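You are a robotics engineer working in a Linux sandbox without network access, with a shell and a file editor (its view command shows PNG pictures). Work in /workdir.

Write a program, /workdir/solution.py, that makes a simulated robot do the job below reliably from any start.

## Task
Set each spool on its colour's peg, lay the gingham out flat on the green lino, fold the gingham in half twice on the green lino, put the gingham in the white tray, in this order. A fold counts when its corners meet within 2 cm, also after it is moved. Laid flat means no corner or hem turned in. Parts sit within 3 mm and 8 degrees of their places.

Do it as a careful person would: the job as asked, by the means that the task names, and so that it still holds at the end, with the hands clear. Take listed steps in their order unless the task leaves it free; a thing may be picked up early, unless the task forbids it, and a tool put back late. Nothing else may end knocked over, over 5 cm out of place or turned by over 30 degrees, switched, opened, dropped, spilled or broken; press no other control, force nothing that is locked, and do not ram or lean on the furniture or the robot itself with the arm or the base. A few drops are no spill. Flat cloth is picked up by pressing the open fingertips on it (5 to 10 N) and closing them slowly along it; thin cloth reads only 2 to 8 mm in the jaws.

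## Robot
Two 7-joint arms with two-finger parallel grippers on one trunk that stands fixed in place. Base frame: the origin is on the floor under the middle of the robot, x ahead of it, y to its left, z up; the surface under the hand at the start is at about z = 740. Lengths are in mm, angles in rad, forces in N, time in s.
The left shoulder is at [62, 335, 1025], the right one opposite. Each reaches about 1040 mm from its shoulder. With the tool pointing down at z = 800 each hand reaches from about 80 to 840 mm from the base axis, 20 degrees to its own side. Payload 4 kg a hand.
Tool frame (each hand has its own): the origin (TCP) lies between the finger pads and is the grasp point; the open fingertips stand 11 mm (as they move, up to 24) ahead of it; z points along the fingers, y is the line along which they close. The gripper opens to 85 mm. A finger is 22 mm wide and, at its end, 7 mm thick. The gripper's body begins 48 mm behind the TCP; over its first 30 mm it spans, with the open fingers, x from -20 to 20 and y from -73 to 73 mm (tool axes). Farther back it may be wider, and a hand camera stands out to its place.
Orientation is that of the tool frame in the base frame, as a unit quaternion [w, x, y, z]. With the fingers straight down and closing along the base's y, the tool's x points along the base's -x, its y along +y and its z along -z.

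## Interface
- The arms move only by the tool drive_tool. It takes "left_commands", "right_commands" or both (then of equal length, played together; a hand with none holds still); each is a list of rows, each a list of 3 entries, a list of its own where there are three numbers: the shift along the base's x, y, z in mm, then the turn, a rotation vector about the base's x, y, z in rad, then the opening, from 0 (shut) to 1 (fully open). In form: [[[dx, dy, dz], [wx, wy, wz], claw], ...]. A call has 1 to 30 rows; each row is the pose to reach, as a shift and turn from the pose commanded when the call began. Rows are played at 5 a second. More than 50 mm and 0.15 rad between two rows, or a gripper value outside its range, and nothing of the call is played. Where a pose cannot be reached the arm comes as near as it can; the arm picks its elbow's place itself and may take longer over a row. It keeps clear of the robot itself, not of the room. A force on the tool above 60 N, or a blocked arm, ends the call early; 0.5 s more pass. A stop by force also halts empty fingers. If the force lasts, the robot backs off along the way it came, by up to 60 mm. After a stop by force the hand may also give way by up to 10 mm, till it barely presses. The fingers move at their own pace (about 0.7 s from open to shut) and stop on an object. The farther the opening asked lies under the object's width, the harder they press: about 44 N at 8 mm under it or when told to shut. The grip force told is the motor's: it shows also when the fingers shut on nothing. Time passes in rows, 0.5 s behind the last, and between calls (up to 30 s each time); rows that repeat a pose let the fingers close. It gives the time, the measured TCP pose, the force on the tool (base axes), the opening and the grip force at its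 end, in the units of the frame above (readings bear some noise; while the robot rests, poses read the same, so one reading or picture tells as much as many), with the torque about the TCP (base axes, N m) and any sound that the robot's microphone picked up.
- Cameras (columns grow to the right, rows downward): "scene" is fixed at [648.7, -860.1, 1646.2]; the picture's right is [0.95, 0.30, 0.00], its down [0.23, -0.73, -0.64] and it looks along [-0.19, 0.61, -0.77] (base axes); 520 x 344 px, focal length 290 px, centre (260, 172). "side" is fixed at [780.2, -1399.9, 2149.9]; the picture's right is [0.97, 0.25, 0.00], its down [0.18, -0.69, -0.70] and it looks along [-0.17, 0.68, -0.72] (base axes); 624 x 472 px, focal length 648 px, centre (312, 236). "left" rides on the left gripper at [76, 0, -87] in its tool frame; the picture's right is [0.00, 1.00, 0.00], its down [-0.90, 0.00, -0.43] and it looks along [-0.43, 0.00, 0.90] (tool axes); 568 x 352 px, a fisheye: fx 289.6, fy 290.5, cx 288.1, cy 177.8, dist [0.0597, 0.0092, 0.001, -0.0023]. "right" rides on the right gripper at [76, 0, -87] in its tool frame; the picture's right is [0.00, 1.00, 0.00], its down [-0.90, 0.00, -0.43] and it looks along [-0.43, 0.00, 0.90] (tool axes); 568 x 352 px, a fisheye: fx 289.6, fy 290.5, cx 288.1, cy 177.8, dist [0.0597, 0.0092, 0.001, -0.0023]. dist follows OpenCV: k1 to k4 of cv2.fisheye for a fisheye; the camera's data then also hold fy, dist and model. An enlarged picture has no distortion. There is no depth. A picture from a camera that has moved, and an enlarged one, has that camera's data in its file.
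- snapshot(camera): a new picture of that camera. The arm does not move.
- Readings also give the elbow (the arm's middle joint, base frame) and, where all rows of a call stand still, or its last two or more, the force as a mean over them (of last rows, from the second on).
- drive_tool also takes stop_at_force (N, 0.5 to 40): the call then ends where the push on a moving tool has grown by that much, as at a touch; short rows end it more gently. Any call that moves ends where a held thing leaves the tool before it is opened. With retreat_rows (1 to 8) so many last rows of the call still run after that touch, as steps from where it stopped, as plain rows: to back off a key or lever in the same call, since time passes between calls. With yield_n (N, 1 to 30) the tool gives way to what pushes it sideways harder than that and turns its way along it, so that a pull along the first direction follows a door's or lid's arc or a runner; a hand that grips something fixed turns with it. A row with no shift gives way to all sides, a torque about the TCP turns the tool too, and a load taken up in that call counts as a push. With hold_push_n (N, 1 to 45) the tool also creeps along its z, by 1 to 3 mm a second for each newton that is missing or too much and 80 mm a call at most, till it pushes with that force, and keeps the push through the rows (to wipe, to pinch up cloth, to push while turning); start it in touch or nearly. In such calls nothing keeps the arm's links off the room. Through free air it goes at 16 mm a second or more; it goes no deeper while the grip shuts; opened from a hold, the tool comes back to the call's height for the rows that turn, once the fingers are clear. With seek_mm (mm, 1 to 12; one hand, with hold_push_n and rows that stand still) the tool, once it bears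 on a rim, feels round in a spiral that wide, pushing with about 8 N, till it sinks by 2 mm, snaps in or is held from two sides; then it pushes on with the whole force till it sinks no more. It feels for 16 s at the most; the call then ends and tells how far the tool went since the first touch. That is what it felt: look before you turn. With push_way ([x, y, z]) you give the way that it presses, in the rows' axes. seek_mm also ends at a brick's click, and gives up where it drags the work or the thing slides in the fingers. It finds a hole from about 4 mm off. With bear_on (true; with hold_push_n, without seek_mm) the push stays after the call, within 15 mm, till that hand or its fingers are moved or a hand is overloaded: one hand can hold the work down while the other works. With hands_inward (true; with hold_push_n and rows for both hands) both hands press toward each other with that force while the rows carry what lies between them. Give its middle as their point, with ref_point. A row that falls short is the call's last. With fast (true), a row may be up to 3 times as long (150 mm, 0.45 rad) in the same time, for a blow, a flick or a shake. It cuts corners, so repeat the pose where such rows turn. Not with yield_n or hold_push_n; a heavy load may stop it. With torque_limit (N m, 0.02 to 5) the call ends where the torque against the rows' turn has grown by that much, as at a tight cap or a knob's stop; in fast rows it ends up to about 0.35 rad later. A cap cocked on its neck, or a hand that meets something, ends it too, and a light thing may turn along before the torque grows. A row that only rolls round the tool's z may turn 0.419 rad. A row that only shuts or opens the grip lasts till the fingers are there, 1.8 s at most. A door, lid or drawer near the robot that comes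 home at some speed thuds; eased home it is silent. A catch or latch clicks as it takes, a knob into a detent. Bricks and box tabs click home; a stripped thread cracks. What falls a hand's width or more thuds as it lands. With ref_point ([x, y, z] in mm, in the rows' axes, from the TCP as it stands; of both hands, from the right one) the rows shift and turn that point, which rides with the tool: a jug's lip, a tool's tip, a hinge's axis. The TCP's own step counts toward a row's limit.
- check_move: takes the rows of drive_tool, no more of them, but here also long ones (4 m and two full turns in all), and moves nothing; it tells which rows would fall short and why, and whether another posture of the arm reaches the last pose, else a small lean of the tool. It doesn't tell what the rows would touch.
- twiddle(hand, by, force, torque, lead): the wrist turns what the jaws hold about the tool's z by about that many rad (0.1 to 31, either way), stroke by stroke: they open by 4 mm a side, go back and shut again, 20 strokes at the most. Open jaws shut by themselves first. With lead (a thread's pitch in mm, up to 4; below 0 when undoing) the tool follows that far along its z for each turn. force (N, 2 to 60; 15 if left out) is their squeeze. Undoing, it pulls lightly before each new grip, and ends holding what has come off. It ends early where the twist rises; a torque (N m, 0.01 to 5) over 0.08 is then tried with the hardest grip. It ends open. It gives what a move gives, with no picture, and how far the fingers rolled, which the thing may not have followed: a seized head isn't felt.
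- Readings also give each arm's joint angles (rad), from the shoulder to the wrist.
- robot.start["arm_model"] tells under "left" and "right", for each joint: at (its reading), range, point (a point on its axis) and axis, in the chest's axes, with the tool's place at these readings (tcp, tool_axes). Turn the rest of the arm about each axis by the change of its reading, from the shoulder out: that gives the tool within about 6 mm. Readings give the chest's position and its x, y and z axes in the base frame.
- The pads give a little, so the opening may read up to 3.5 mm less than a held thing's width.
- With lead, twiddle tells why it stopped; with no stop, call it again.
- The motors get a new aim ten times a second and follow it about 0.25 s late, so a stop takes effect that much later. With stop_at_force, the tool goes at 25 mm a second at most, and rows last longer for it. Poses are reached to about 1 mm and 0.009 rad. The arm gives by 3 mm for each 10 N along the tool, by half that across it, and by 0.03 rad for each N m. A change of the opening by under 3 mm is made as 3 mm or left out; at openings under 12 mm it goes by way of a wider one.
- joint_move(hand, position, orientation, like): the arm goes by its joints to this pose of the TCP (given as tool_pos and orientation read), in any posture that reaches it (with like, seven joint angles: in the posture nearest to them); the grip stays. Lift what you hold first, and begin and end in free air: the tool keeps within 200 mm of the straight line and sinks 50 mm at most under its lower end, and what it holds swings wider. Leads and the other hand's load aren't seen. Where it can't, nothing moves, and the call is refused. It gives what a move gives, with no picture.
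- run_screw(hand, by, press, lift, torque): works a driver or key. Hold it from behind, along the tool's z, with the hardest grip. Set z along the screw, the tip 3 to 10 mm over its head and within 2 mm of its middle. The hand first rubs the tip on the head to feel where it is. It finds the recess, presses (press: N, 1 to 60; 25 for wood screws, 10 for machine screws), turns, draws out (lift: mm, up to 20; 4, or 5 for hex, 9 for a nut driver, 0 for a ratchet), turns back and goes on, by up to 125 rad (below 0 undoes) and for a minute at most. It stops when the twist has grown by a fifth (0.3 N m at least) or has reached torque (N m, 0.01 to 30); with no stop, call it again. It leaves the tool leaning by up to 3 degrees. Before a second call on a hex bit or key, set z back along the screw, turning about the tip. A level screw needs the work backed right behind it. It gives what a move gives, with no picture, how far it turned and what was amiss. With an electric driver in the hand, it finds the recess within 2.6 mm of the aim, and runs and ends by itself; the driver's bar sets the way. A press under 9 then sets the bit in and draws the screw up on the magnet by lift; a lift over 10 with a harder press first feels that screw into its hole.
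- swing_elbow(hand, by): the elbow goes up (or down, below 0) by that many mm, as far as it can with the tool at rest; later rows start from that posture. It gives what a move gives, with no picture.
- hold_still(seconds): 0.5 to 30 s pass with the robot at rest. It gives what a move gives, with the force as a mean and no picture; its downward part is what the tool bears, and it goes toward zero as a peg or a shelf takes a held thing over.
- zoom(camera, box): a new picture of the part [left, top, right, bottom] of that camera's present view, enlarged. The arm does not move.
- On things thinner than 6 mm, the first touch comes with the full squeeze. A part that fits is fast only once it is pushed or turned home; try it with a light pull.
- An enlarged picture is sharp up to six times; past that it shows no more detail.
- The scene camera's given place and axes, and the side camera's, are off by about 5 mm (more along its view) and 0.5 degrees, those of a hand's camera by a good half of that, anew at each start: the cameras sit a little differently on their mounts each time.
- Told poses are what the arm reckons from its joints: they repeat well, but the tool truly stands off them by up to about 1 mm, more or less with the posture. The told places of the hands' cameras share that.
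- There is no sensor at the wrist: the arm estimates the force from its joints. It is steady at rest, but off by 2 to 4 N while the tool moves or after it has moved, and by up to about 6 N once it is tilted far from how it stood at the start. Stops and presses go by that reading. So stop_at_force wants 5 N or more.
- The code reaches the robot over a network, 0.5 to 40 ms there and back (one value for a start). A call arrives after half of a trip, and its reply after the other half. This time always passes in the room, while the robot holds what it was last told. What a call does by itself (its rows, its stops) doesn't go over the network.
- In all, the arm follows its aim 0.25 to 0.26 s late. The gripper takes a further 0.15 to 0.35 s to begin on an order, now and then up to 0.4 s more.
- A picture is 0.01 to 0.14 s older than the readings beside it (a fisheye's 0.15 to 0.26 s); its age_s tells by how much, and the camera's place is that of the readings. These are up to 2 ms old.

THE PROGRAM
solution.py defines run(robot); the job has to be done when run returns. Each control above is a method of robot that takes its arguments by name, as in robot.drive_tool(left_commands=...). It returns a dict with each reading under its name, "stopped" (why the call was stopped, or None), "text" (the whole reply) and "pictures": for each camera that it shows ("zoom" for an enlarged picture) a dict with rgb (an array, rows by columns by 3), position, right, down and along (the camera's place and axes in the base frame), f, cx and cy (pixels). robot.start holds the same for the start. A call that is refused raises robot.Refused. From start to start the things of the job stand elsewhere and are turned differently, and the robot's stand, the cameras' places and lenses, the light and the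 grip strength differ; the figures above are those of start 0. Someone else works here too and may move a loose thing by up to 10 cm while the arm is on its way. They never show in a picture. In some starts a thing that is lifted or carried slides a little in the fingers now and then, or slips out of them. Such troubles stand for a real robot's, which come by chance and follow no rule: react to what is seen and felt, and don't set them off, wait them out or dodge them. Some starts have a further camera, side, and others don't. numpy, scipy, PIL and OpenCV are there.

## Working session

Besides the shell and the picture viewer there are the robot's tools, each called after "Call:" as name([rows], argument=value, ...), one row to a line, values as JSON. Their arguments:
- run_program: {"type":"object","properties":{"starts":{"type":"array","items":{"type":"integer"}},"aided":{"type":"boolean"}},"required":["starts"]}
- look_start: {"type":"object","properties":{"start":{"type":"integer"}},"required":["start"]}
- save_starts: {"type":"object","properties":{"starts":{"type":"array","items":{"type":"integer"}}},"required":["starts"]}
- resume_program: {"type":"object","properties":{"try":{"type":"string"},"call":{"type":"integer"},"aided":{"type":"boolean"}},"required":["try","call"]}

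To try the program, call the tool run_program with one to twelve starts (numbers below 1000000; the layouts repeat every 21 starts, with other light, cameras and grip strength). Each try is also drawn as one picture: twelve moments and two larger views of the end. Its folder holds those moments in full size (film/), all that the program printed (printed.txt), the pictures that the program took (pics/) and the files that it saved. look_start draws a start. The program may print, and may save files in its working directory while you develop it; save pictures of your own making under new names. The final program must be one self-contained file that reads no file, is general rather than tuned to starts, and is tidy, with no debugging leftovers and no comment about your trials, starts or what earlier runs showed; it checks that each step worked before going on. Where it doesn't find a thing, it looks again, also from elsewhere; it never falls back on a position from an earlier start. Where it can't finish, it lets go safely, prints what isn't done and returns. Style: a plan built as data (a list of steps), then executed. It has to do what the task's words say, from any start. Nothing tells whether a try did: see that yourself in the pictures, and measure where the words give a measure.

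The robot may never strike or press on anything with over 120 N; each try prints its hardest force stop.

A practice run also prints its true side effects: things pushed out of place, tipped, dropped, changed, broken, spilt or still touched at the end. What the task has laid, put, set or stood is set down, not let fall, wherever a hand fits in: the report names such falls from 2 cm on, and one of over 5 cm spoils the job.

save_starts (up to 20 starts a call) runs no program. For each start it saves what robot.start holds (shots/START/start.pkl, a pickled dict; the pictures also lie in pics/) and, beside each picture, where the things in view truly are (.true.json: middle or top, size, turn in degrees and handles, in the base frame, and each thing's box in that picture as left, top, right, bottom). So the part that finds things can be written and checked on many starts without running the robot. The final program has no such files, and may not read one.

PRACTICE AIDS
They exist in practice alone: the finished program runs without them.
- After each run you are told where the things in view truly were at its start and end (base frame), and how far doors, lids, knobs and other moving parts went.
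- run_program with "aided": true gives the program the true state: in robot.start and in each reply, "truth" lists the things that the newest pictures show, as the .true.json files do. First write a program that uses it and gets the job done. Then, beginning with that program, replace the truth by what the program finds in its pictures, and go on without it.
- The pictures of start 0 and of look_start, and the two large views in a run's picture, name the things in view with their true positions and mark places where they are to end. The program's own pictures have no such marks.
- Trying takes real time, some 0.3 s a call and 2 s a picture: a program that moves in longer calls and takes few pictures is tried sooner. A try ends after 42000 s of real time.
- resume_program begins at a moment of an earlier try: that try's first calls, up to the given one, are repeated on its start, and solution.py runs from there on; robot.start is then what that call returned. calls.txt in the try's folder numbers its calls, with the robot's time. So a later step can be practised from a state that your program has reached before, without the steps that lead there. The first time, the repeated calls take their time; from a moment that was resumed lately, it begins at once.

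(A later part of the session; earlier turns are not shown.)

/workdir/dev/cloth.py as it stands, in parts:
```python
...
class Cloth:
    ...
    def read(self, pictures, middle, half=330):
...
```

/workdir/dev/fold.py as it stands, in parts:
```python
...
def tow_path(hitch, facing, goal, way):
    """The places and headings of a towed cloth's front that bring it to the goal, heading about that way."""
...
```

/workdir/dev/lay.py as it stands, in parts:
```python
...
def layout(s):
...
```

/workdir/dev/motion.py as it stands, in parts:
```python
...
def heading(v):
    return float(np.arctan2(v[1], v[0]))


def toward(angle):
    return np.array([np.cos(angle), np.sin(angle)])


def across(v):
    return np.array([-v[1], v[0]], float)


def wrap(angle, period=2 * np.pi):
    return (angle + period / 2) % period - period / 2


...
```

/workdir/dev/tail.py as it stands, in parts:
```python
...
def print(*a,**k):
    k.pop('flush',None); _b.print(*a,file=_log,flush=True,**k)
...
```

View /workdir/view/m.png

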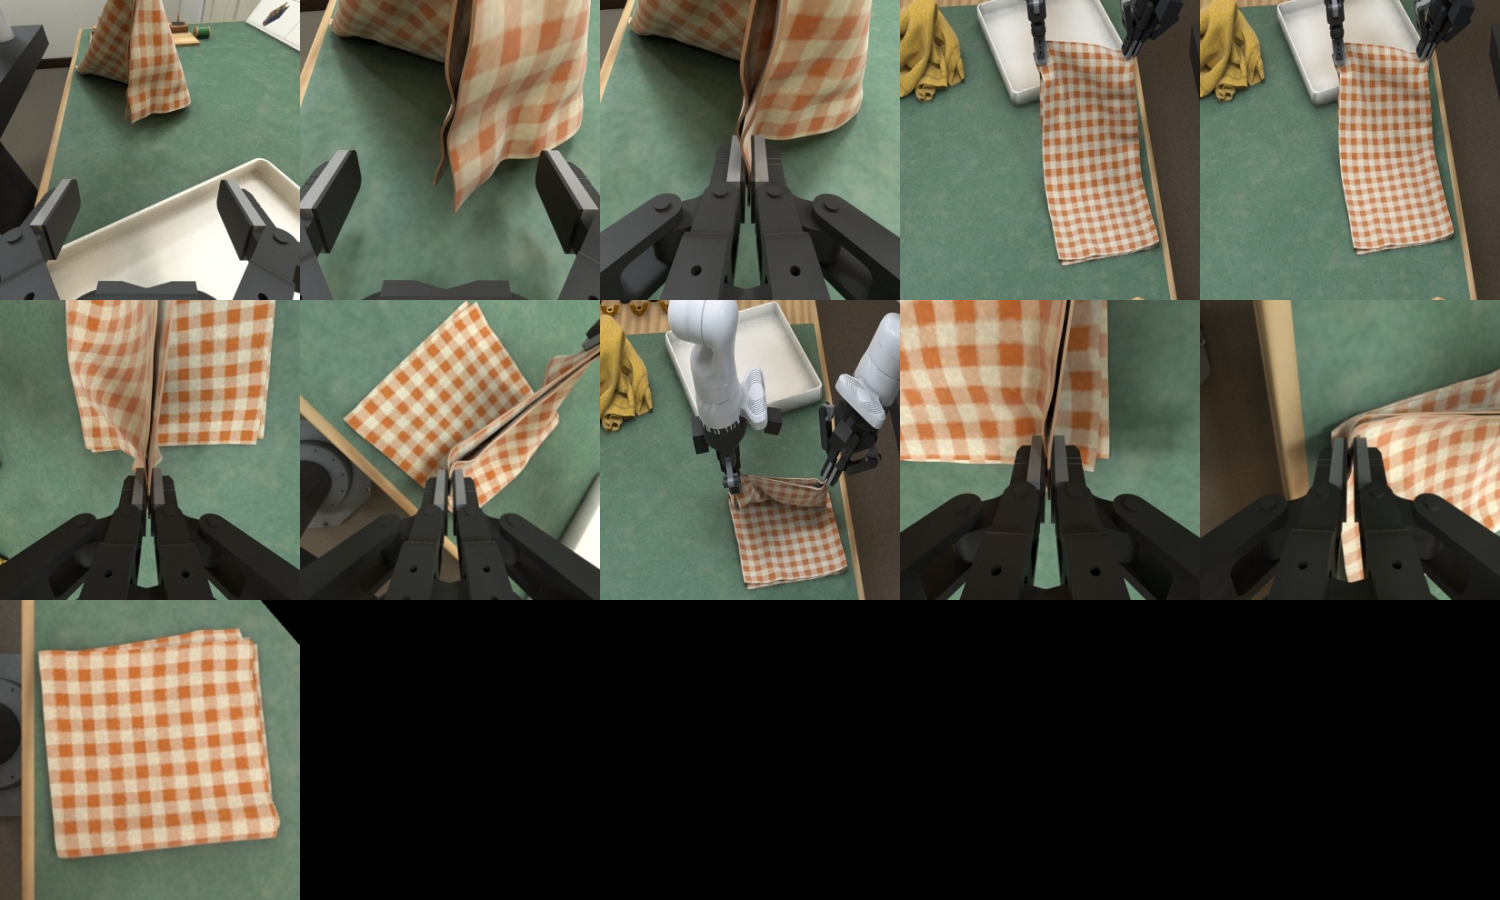

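```bash
cd /workdir
sed -n 1,175p dev/see.py; cat dev/towsim.py; cat dev/e58.py
```

```text
# ---------------------------------------------------------------- pictures

TABLE = 740.0
LINO = np.array([121.0, 145.0, 120.0])
CAMERA_AXES = np.array([[0, 1, 0], [-0.9025, 0, -0.4306], [-0.4306, 0, 0.9025]])
ABOVE_FINGERS, WIDE, FINGERTIPS = (168, 0, 408, 240), (112, 0, 464, 352), (144, 64, 432, 352)


def lookup(image, pixels):
    """The image's values at these (column, row) places."""
    pixels = np.asarray(pixels, np.float32)
    grid = pixels.reshape(-1, pixels.shape[-2], 2)
    values = cv2.remap(image, grid, None, cv2.INTER_LINEAR, borderMode=cv2.BORDER_REPLICATE)
    return values.reshape(pixels.shape[:-1] + image.shape[2:])


def blur(image, sigma):
    return cv2.GaussianBlur(image.astype(np.float32), (0, 0), sigma)


def circle(count):
    angles = np.arange(count) * 2 * np.pi / count
    return np.stack([np.cos(angles), np.sin(angles)], -1)


def lattice(*ranges):
    return np.stack(np.meshgrid(*ranges, indexing="ij"), -1).reshape(-1, len(ranges))


class Picture:
    """An enlarged picture of a hand's camera, which truly sits off its told place by offset."""

    def __init__(self, shot, offset, gains):
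        self.rgb = np.minimum(shot["rgb"] * gains, 255).astype(np.float32)
        self.axes = np.array([shot["right"], shot["down"], shot["along"]])
        self.eye = np.array(shot["position"]) + np.array(offset) @ self.axes
        self.f, self.centre = shot["f"], np.array([shot["cx"], shot["cy"]])

    def sample(self, points):
        """The colours at these points, and whether each shows in the picture clear of the fingers."""
        seen_from = (points - self.eye) @ self.axes.T
        slopes = seen_from[..., :2] / np.maximum(seen_from[..., 2:], 1)
        pixels = slopes * self.f + self.centre
        inside = np.all((pixels > 1) & (pixels < len(self.rgb) - 2), -1)
        clear = (slopes[..., 1] < 0.11) | ((abs(slopes[..., 0]) < 0.27) & (slopes[..., 1] < 0.55))
        return lookup(self.rgb, pixels), inside & clear

    def onto(self, point, z):
        """Where the line of sight through this point crosses the height z."""
        ray = point - self.eye
        return (self.eye + ray * (z - self.eye[2]) / ray[2])[:2]


def camera_offset(picture):
    """How far a hand's camera sits off its told place (its own axes), from the outline of the open pads."""
    half, tip, face = 11.3, 9.7, 42.6
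    edge = [((x, face, tip), (0, 0, 1)) for x in np.linspace(-7, 7, 8)]
    edge += [((-half, face, z), (-1, 0, 0)) for z in np.linspace(tip - 24, tip - 4, 8)]
    edge += [((half, face + y, tip), (0.3, 0, 0.3)) for y in np.linspace(0.5, 2.5, 6)]
    points, outward = np.concatenate([edge, np.array(edge) * [1, -1, 1]]).transpose(1, 0, 2)
    light = np.log(blur(picture.rgb[..., 1], 1.5) + 10)

    def light_at(places, offsets):
        seen = ((places - CAMERA_AT) @ CAMERA_AXES.T)[None] - offsets[:, None]
        return lookup(light, seen[..., :2] / seen[..., 2:] * picture.f + picture.centre)

    best = np.zeros(3)
    for span, count, step in ((9, 29, 2.5), (1.5, 13, 1.2), (0.5, 11, 1.0)):
        offsets = best + lattice(*[np.linspace(-span, span, count)] * 3)
        contrast = light_at(points + step * outward, offsets) - light_at(points - step * outward, offsets)
        best = offsets[np.clip(contrast, -0.2, 0.6).mean(1).argmax()]
    return best


def lino_colour(*samples):
    """The lino's colour in the first of these sets of colours that shows enough of it."""
    for rgb in samples:
        red, green, blue = rgb.T
        greenish = (green > 0.54 * (red + blue)) & (abs(red / (green + 1) - 0.85) < 0.23) & (abs(blue / (green + 1) - 0.8) < 0.17)
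        if (greenish & (green > 40)).sum() > 0.03 * len(rgb):
            return np.median(rgb[greenish & (green > 40)], 0)
    return LINO


def white_balance(rgb):
    """The gains that take the colour cast out of a camera, from a picture that shows the lino."""
    gains = LINO / lino_colour(np.asarray(rgb, np.float32)[::3, ::3].reshape(-1, 3))
    return gains / gains.min()


class Map:
    """Pictures laid onto a level plane; each place shows the picture that was taken nearest to it."""

    def __init__(self, pictures, z, middle, half, grain=1.0):
        self.z, self.grain, self.origin = z, grain, np.array(middle[:2], float) - half
        xs, ys = (self.origin[i] + np.arange(0, 2 * np.broadcast_to(half, 2)[i], grain) for i in (0, 1))
        self.xy = np.stack(np.meshgrid(xs, ys), -1)
        points = np.dstack([self.xy, np.full(self.xy.shape[:2], z)])
        self.rgb, best = np.zeros(points.shape, np.float32), np.full(points.shape[:2], np.inf)
        ground = np.ones_like(self.rgb)
        for picture in pictures:
            rgb, seen = picture.sample(points)
            far = np.linalg.norm(points - picture.eye, axis=-1)
            better = seen & (far < best)
            self.rgb[better], best[better] = rgb[better], far[better]
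            ground[better] = lino_colour(rgb[seen][::7], picture.rgb[::5, ::5].reshape(-1, 3))
        self.seen = np.isfinite(best)
        self.rgb = blur(self.rgb, 0.7) + 1
        self.hue, self.saturation, self.light = cv2.split(cv2.cvtColor(self.rgb, cv2.COLOR_RGB2HSV))
        self.ground = blur(ground, 0.7) + 1
        tint = np.log(self.rgb / self.ground)
        self.shade = np.exp(tint[..., 1])
        glare = (self.rgb[..., 0] > 248) | ((self.rgb[..., 0] > 215) & (self.shade > 1.26))
        self.warmth = np.maximum(tint[..., 0] - tint[..., 1], np.where(glare, 0.2, -np.inf)).astype(np.float32)
        self.lino = self.seen & self.hued(65, 195, 0.05) & (self.warmth < 0.11) & (self.shade > 0.3)

    def hued(self, low, high, saturation):
        return ((self.hue - low) % 360 < (high - low) % 360) & (self.saturation > saturation)

    def colour(self, name):
        """Where the map shows this colour of thread or disc."""
        return self.seen & {
            "red": self.hued(335, 14, 0.35),
            "green": self.hued(95, 165, 0.3) & (self.warmth < -0.17),
            "blue": self.hued(200, 250, 0.35),
            "yellow": self.hued(39, 72, 0.4),
            "black": (self.saturation < 0.25) & (self.shade < 0.72) & (self.warmth > 0.08),
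        }[name]

    def at(self, image, xy):
        xy = np.asarray(xy, float)
        return lookup(image.astype(np.float32), (np.atleast_2d(xy) - self.origin) / self.grain).reshape(
            xy.shape[:-1] + image.shape[2:])

    def distance(self, mask):
        """How far each place is from the mask."""
        return np.minimum(cv2.distanceTransform((~mask).astype(np.uint8), cv2.DIST_L2, 5), 1e4) * self.grain

    def grown(self, mask, by):
        return self.distance(mask) <= by if by > 0 else self.distance(~mask) > -by

    def box(self, middle, way, half_length, half_width):
        offset = self.xy - middle
        return (abs(offset @ way) <= half_length) & (abs(offset @ across(way)) <= half_width)

    def spot(self, middle, radius):
        return np.linalg.norm(self.xy - middle, axis=-1) <= radius

    def outlines(self, mask):
        """The outline of each patch in the mask, the largest first."""
        found, _ = cv2.findContours(mask.astype(np.uint8), cv2.RETR_EXTERNAL, cv2.CHAIN_APPROX_NONE)
        return [self.origin + c[:, 0] * self.grain for c in sorted(found, key=cv2.contourArea, reverse=True)]

    def filled(self, outline):
        mask = np.zeros(self.seen.shape, np.uint8)
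        cv2.fillPoly(mask, [np.round((outline - self.origin) / self.grain).astype(np.int32)], 1)
        return mask > 0

    def gingham(self, wood=False):
        """Where the map shows cloth with orange and pale checks; where wood is known to lie, only well inside the checks."""
        warm = self.seen & (self.warmth > 0.11) & (self.shade > 0.35)
        orange = warm & self.hued(8, 36, 0.2) & (self.saturation > blur(self.saturation, 9 / self.grain) + 0.12)
        pale = warm & (self.shade > 0.9) & (self.saturation < blur(self.saturation, 9 / self.grain) - 0.08)
        checked = np.minimum(blur(orange, 12 / self.grain), blur(pale, 12 / self.grain)) > 0.07
        core = self.grown(self.grown(checked & warm, -14), 14)
        cloth = warm & self.grown(core, 14) & (self.grown(core, -10) | np.logical_not(wood))
        return np.any([self.filled(outline) for outline in self.outlines(cloth)] + [np.zeros_like(cloth)], 0)


def area(outline):
    return cv2.contourArea(outline.astype(np.float32))


exec(open('/workdir/dev/h.py').read()); sys.path.insert(0,'/workdir/dev'); from lay import layout
for s in range(21):
    L,tr,a,rim,edge,c=layout(s); way=toward(a-np.pi/2); lack=445-(edge-rim); slide=min(lack,42) if lack>15 else 0
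    tr=tr+slide*way; rim-=slide; near,far=L[0]-290,min(780,L[0]+265)
    y=rim+150; x=tr[0]+(y-130-tr[1])*way[0]/way[1]-15; end=np.array([np.clip(x,near+75,far-320),y]); w=toward(np.pi+SLANT)
    path=tow_path(end-4*w,np.pi+SLANT,tr+79*way,way); p,f,_=path[-1]; u=toward(f)
    sq=p+np.array([[4,93],[4,-93],[-174,93],[-174,-93]])@np.array([u,across(u)]); over=abs((sq-tr)@np.array([way,across(way)]).T).max()-126
    drag=min(320,(far-45-end[0])/np.cos(SLANT)); st=end-drag*w
    print(s,'end',end.round(),'want',round(x),'drag',round(drag),'left y - edge',round(st[1]+82-edge),'n',len(path),'minx',round(min(q[0][0] for q in path)-near),'ang',round(np.degrees(wrap(f-heading(way)))),'over',round(over))
CASES={19:(48,435,-22),40:(-155,397,-237),61:(-155,460,-220),82:(-110,396,-228),103:(20,336,-60),124:(-50,392,-120)}
def run(robot):
    global TABLE,CLEAR_Z
    B=begin(robot,3000); A=B.arms; TABLE=775.; py,ex,ey=CASES[int(os.getcwd().split('start')[-1])]
    C=Cloth(B,None,None); F=Folder(C,None); C.check_hold=lambda h:0; C.press=lambda *a:0; C.bear=lambda p,n:A.move(p)
    B.go_home()
    for fold,ends,end,line,drag,F.depth in ((FIRST_FOLD,{'left':np.array([510,py+178.]),'right':np.array([510,py-178.])},np.array([340.,py]),np.pi/2,350,186),
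            (SECOND_FOLD,{'left':np.array([335.,py]),'right':np.array([526.,py])},np.array([ex,ey],float),np.pi/2+SLANT,315,178)):
        try:
            span=ends['left']-ends['right']; over={h:edge_pose(fold.holds[h],h,ends[h],fold.line).shifted(50*UP).but(width=85) for h in HANDS}
            B.park('left')
            for h in reversed(HANDS): B.swing_to(h,reachable(h,over[h].shifted(at(45*side_of(h)*unit(span),130))))
            B.move({h:[over[h]] for h in HANDS}); B.travel_both({h:edge_pose(fold.holds[h],h,ends[h],fold.line) for h in HANDS}); A.grip({h:0 for h in HANDS}); C.rise(HANDS,28); print(stamp(),'pinched')
            F.lay_over(fold,end,line,drag); print(stamp(),'OK',[(np.round(A.pose(h).lean,2).tolist(),A.last[h+'_joint angles']) for h in HANDS])
        except Trouble as t: print(stamp(),'Trouble',t)
        B.go_home()
    w=toward(np.pi+SLANT); Y=np.array([0,-1.]); path=tow_path(np.array([ex,ey],float),np.pi+SLANT,np.array([ex+15,ey-370.]),Y); hand='right'
    roll=min(np.pi/2*np.arange(-5,6,2),key=lambda r:max(abs(f+r-mid_yaw(hand,p)) for p,f,_ in path)); print('roll',roll)
    B.travel_both({hand:over_table(np.array([ex,ey],float),np.pi+SLANT+roll,32).but(lean=-.17*w)})
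    print(A.go(hand,*[Pose(at(p,TABLE+min(np.interp(left,[0,25,70],[34,50,74]),54+3*i)),f+roll,width=0) for i,(p,f,left) in enumerate(path)]))
```

```bash
cd /workdir && cat dev/lay.py dev/h.py | head -50; cat > /tmp/ts.py <<'EOF'
exec(open('/workdir/dev/h.py').read()); sys.path.insert(0,'/workdir/dev'); from lay import layout
for s in range(21):
    L,tr,a,rim,edge,c=layout(s); way=toward(a-np.pi/2); lack=445-(edge-rim); slide=min(lack,42) if lack>15 else 0
    tr=tr+slide*way; rim-=slide; near,far=L[0]-290,min(780,L[0]+265)
    ys=np.arange(rim+178,edge-178+1); room=np.minimum(ys-rim,edge-ys)-180; py=ys[np.argmax(np.minimum(room,50)-.1*abs(ys))] if len(ys) else (rim+edge)/2
    y=py-178+60; want=tr[0]+(y-tr[1])*way[0]/way[1]; xs=np.clip(want-92,360,far-350); out=[]
    for sl in (0,.12,.24):
        slant=np.clip(wrap(heading(tr-[xs+92,y+90])+np.pi/2),-sl,sl); f0=-np.pi/2+slant
        front=np.array([xs+92,y+90])+90*toward(f0)
        path=tow_path(front-4*toward(f0),f0,tr+79*way,way); p,f,_=path[-1]; u=toward(f)
        sq=p+np.array([[4,94],[4,-94],[-178,94],[-178,-94]])@np.array([u,across(u)]); over=abs((sq-tr)@np.array([way,across(way)]).T).max()-126
        out.append((round(np.degrees(wrap(f-heading(way)))),round(over)))
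    print(s,'tray',tr.round(),round(np.degrees(a)),'rim',round(rim),'edge',round(edge),'py',round(py),'near',round(near),'want',round(want-92),'xs',round(xs),out)
EOF
python3 /tmp/ts.py
```

```text
import json,glob,numpy as np
def layout(s):
    T={}
    for f in glob.glob(f'/workdir/shots/{s}/pics/*.true.json'):
        for t in json.load(open(f))['things']: T[t['name']]=t
    p=lambda n:np.array((T[n].get('centre') or T[n].get('top'))[:2])
    L,tr,b=p('green lino'),p('fabric tray'),p('thread board'); a=np.radians((T['fabric tray']['yaw']+45)%90-45)
    R=np.array([[np.cos(a),-np.sin(a)],[np.sin(a),np.cos(a)]]); c=tr+np.array([[130,130],[-130,130]])@R.T
    e=np.linspace(c[0],c[1],100); rim=e[(e[:,0]>320)&(e[:,0]<700),1].max()
    return L,tr,a,rim,b[1]-80,c
if __name__=='__main__':
  for s in range(21):
    L,tr,a,rim,edge,c=layout(s)
    print(s,'L',L,'tray',tr,round(np.degrees(a)),'rim',round(rim),'edge',edge,'gap',round(edge-rim),'corners',c.round().astype(int).tolist())
import sys,json,glob,cv2,os,re,numpy as np
src=''.join(open(f'/workdir/dev/{n}.py').read() for n in 'motion see seecloth bench spools tray cloth fold'.split()); exec(src)
np.set_printoptions(precision=2,suppress=True,linewidth=170)
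def load(f):
    d=json.load(open(f[:-3]+'json')); d['rgb']=cv2.imread(f)[:,:,::-1]; return Picture(d,(0,0,0),gains(f,d))
def gains(f,d): return white_balance(d['rgb'])
def zooms(run):
    C=[int(l.split()[0]) for l in open(f'/workdir/runs/{run}/calls.txt') if l.rstrip().endswith('zoom')]
    F=sorted(glob.glob(f'/workdir/runs/{run}/pics/*zoom.png'),key=lambda f:int(os.path.basename(f)[:-9]))
    return dict(zip(C[-len(F):],F))
def aim(p): return p.onto(p.eye+100*(p.axes[2]+p.axes[1]*(284-p.centre[1])/p.f),TABLE)
def maps(run,kind='v'):
    Z=zooms(run)
    for f in sorted(glob.glob(f'/workdir/runs/{run}/{kind}[0-9]*.jpg')):
        n=int(os.path.basename(f)[1:-4]); size=cv2.imread(f).shape[0]
        if n not in Z or size>700: continue
        P=[load(Z[k]) for k in ((n-2,n) if size==660 else (n,)) if k in Z]
        yield n,P,np.mean([aim(p) for p in P],0),size/2
def grid(T,cols,out='/workdir/view/m.png'):
    T=T+[T[0]*0]*(-len(T)%cols); cv2.imwrite(out,np.vstack([np.hstack(T[i:i+cols]) for i in range(0,len(T),cols)]))
def pic(view,size,tag='',outlines=()):
    im=np.ascontiguousarray(view.rgb[:,:,::-1].clip(0,255).astype(np.uint8))
    for o in outlines: cv2.polylines(im,[np.round((o-view.origin)/view.grain).astype(np.int32)],True,(255,0,0),2)
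    return cv2.putText(cv2.resize(im[::-1],(size,size),interpolation=cv2.INTER_AREA),tag,(2,14),0,0.5,(0,0,255),2)
0 tray [ 437. -420.] 10 rim -270 edge 175 py -47 near 250 want 300 xs 360 [(0, -28), (0, -27), (0, -27)]
1 tray [ 417. -323.] -11 rim -172 edge 225 py 26 near 250 want 370 xs 370 [(-1, -27), (0, -27), (0, -28)]
2 tray [ 474. -397.] 7 rim -252 edge 225 py -5 near 300 want 348 xs 360 [(1, -27), (1, -27), (1, -27)]
3 tray [ 403. -512.] -3 rim -378 edge 125 py -106 near 250 want 326 xs 360 [(0, -27), (1, -27), (1, -27)]
4 tray [ 360. -432.] -8 rim -295 edge 175 py -55 near 200 want 304 xs 360 [(0, -28), (1, -27), (1, -27)]
5 tray [ 417. -521.] 2 rim -387 edge 75 py -156 near 200 want 316 xs 360 [(0, -27), (1, -27), (1, -27)]
6 tray [ 441. -406.] 6 rim -263 edge 175 py -44 near 250 want 323 xs 360 [(0, -26), (1, -26), (1, -26)]
7 tray [ 435. -437.] -3 rim -301 edge 125 py -88 near 250 want 355 xs 360 [(0, -27), (0, -27), (0, -27)]
8 tray [ 476. -430.] 17 rim -268 edge 175 py -47 near 300 want 303 xs 360 [(1, -27), (0, -27), (0, -27)]
9 tray [ 419. -418.] 9 rim -270 edge 175 py -47 near 250 want 286 xs 360 [(0, -26), (0, -26), (0, -26)]
10 tray [ 434. -341.] -17 rim -181 edge 225 py 22 near 250 want 417 xs 417 [(-1, -25), (-1, -27), (-1, -27)]
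11 tray [ 444. -502.] -2 rim -368 edge 75 py -147 near 300 want 360 xs 360 [(0, -28), (0, -28), (0, -28)]
12 tray [ 448. -383.] 18 rim -220 edge 225 py 2 near 250 want 269 xs 360 [(-1, -27), (-1, -27), (-1, -27)]
13 tray [ 412. -477.] 5 rim -336 edge 125 py -105 near 200 want 298 xs 360 [(0, -28), (0, -27), (0, -27)]
14 tray [ 392. -366.] 13 rim -210 edge 225 py 7 near 200 want 241 xs 360 [(-4, -20), (-3, -22), (-3, -23)]
15 tray [ 429. -419.] 0 rim -289 edge 175 py -55 near 250 want 337 xs 360 [(0, -27), (0, -27), (0, -27)]
16 tray [ 423. -409.] -1 rim -277 edge 225 py -5 near 200 want 336 xs 360 [(0, -27), (1, -25), (1, -25)]
17 tray [ 503. -502.] 1 rim -370 edge 75 py -147 near 300 want 407 xs 407 [(0, -28), (0, -28), (0, -28)]
18 tray [ 385. -453.] -9 rim -311 edge 125 py -93 near 200 want 331 xs 360 [(0, -28), (0, -28), (0, -28)]
19 tray [ 369. -353.] -4 rim -219 edge 275 py 11 near 200 want 294 xs 360 [(0, -28), (0, -28), (1, -27)]
20 tray [ 460. -409.] -4 rim -270 edge 175 py -47 near 250 want 385 xs 385 [(0, -28), (0, -28), (0, -28)]
```

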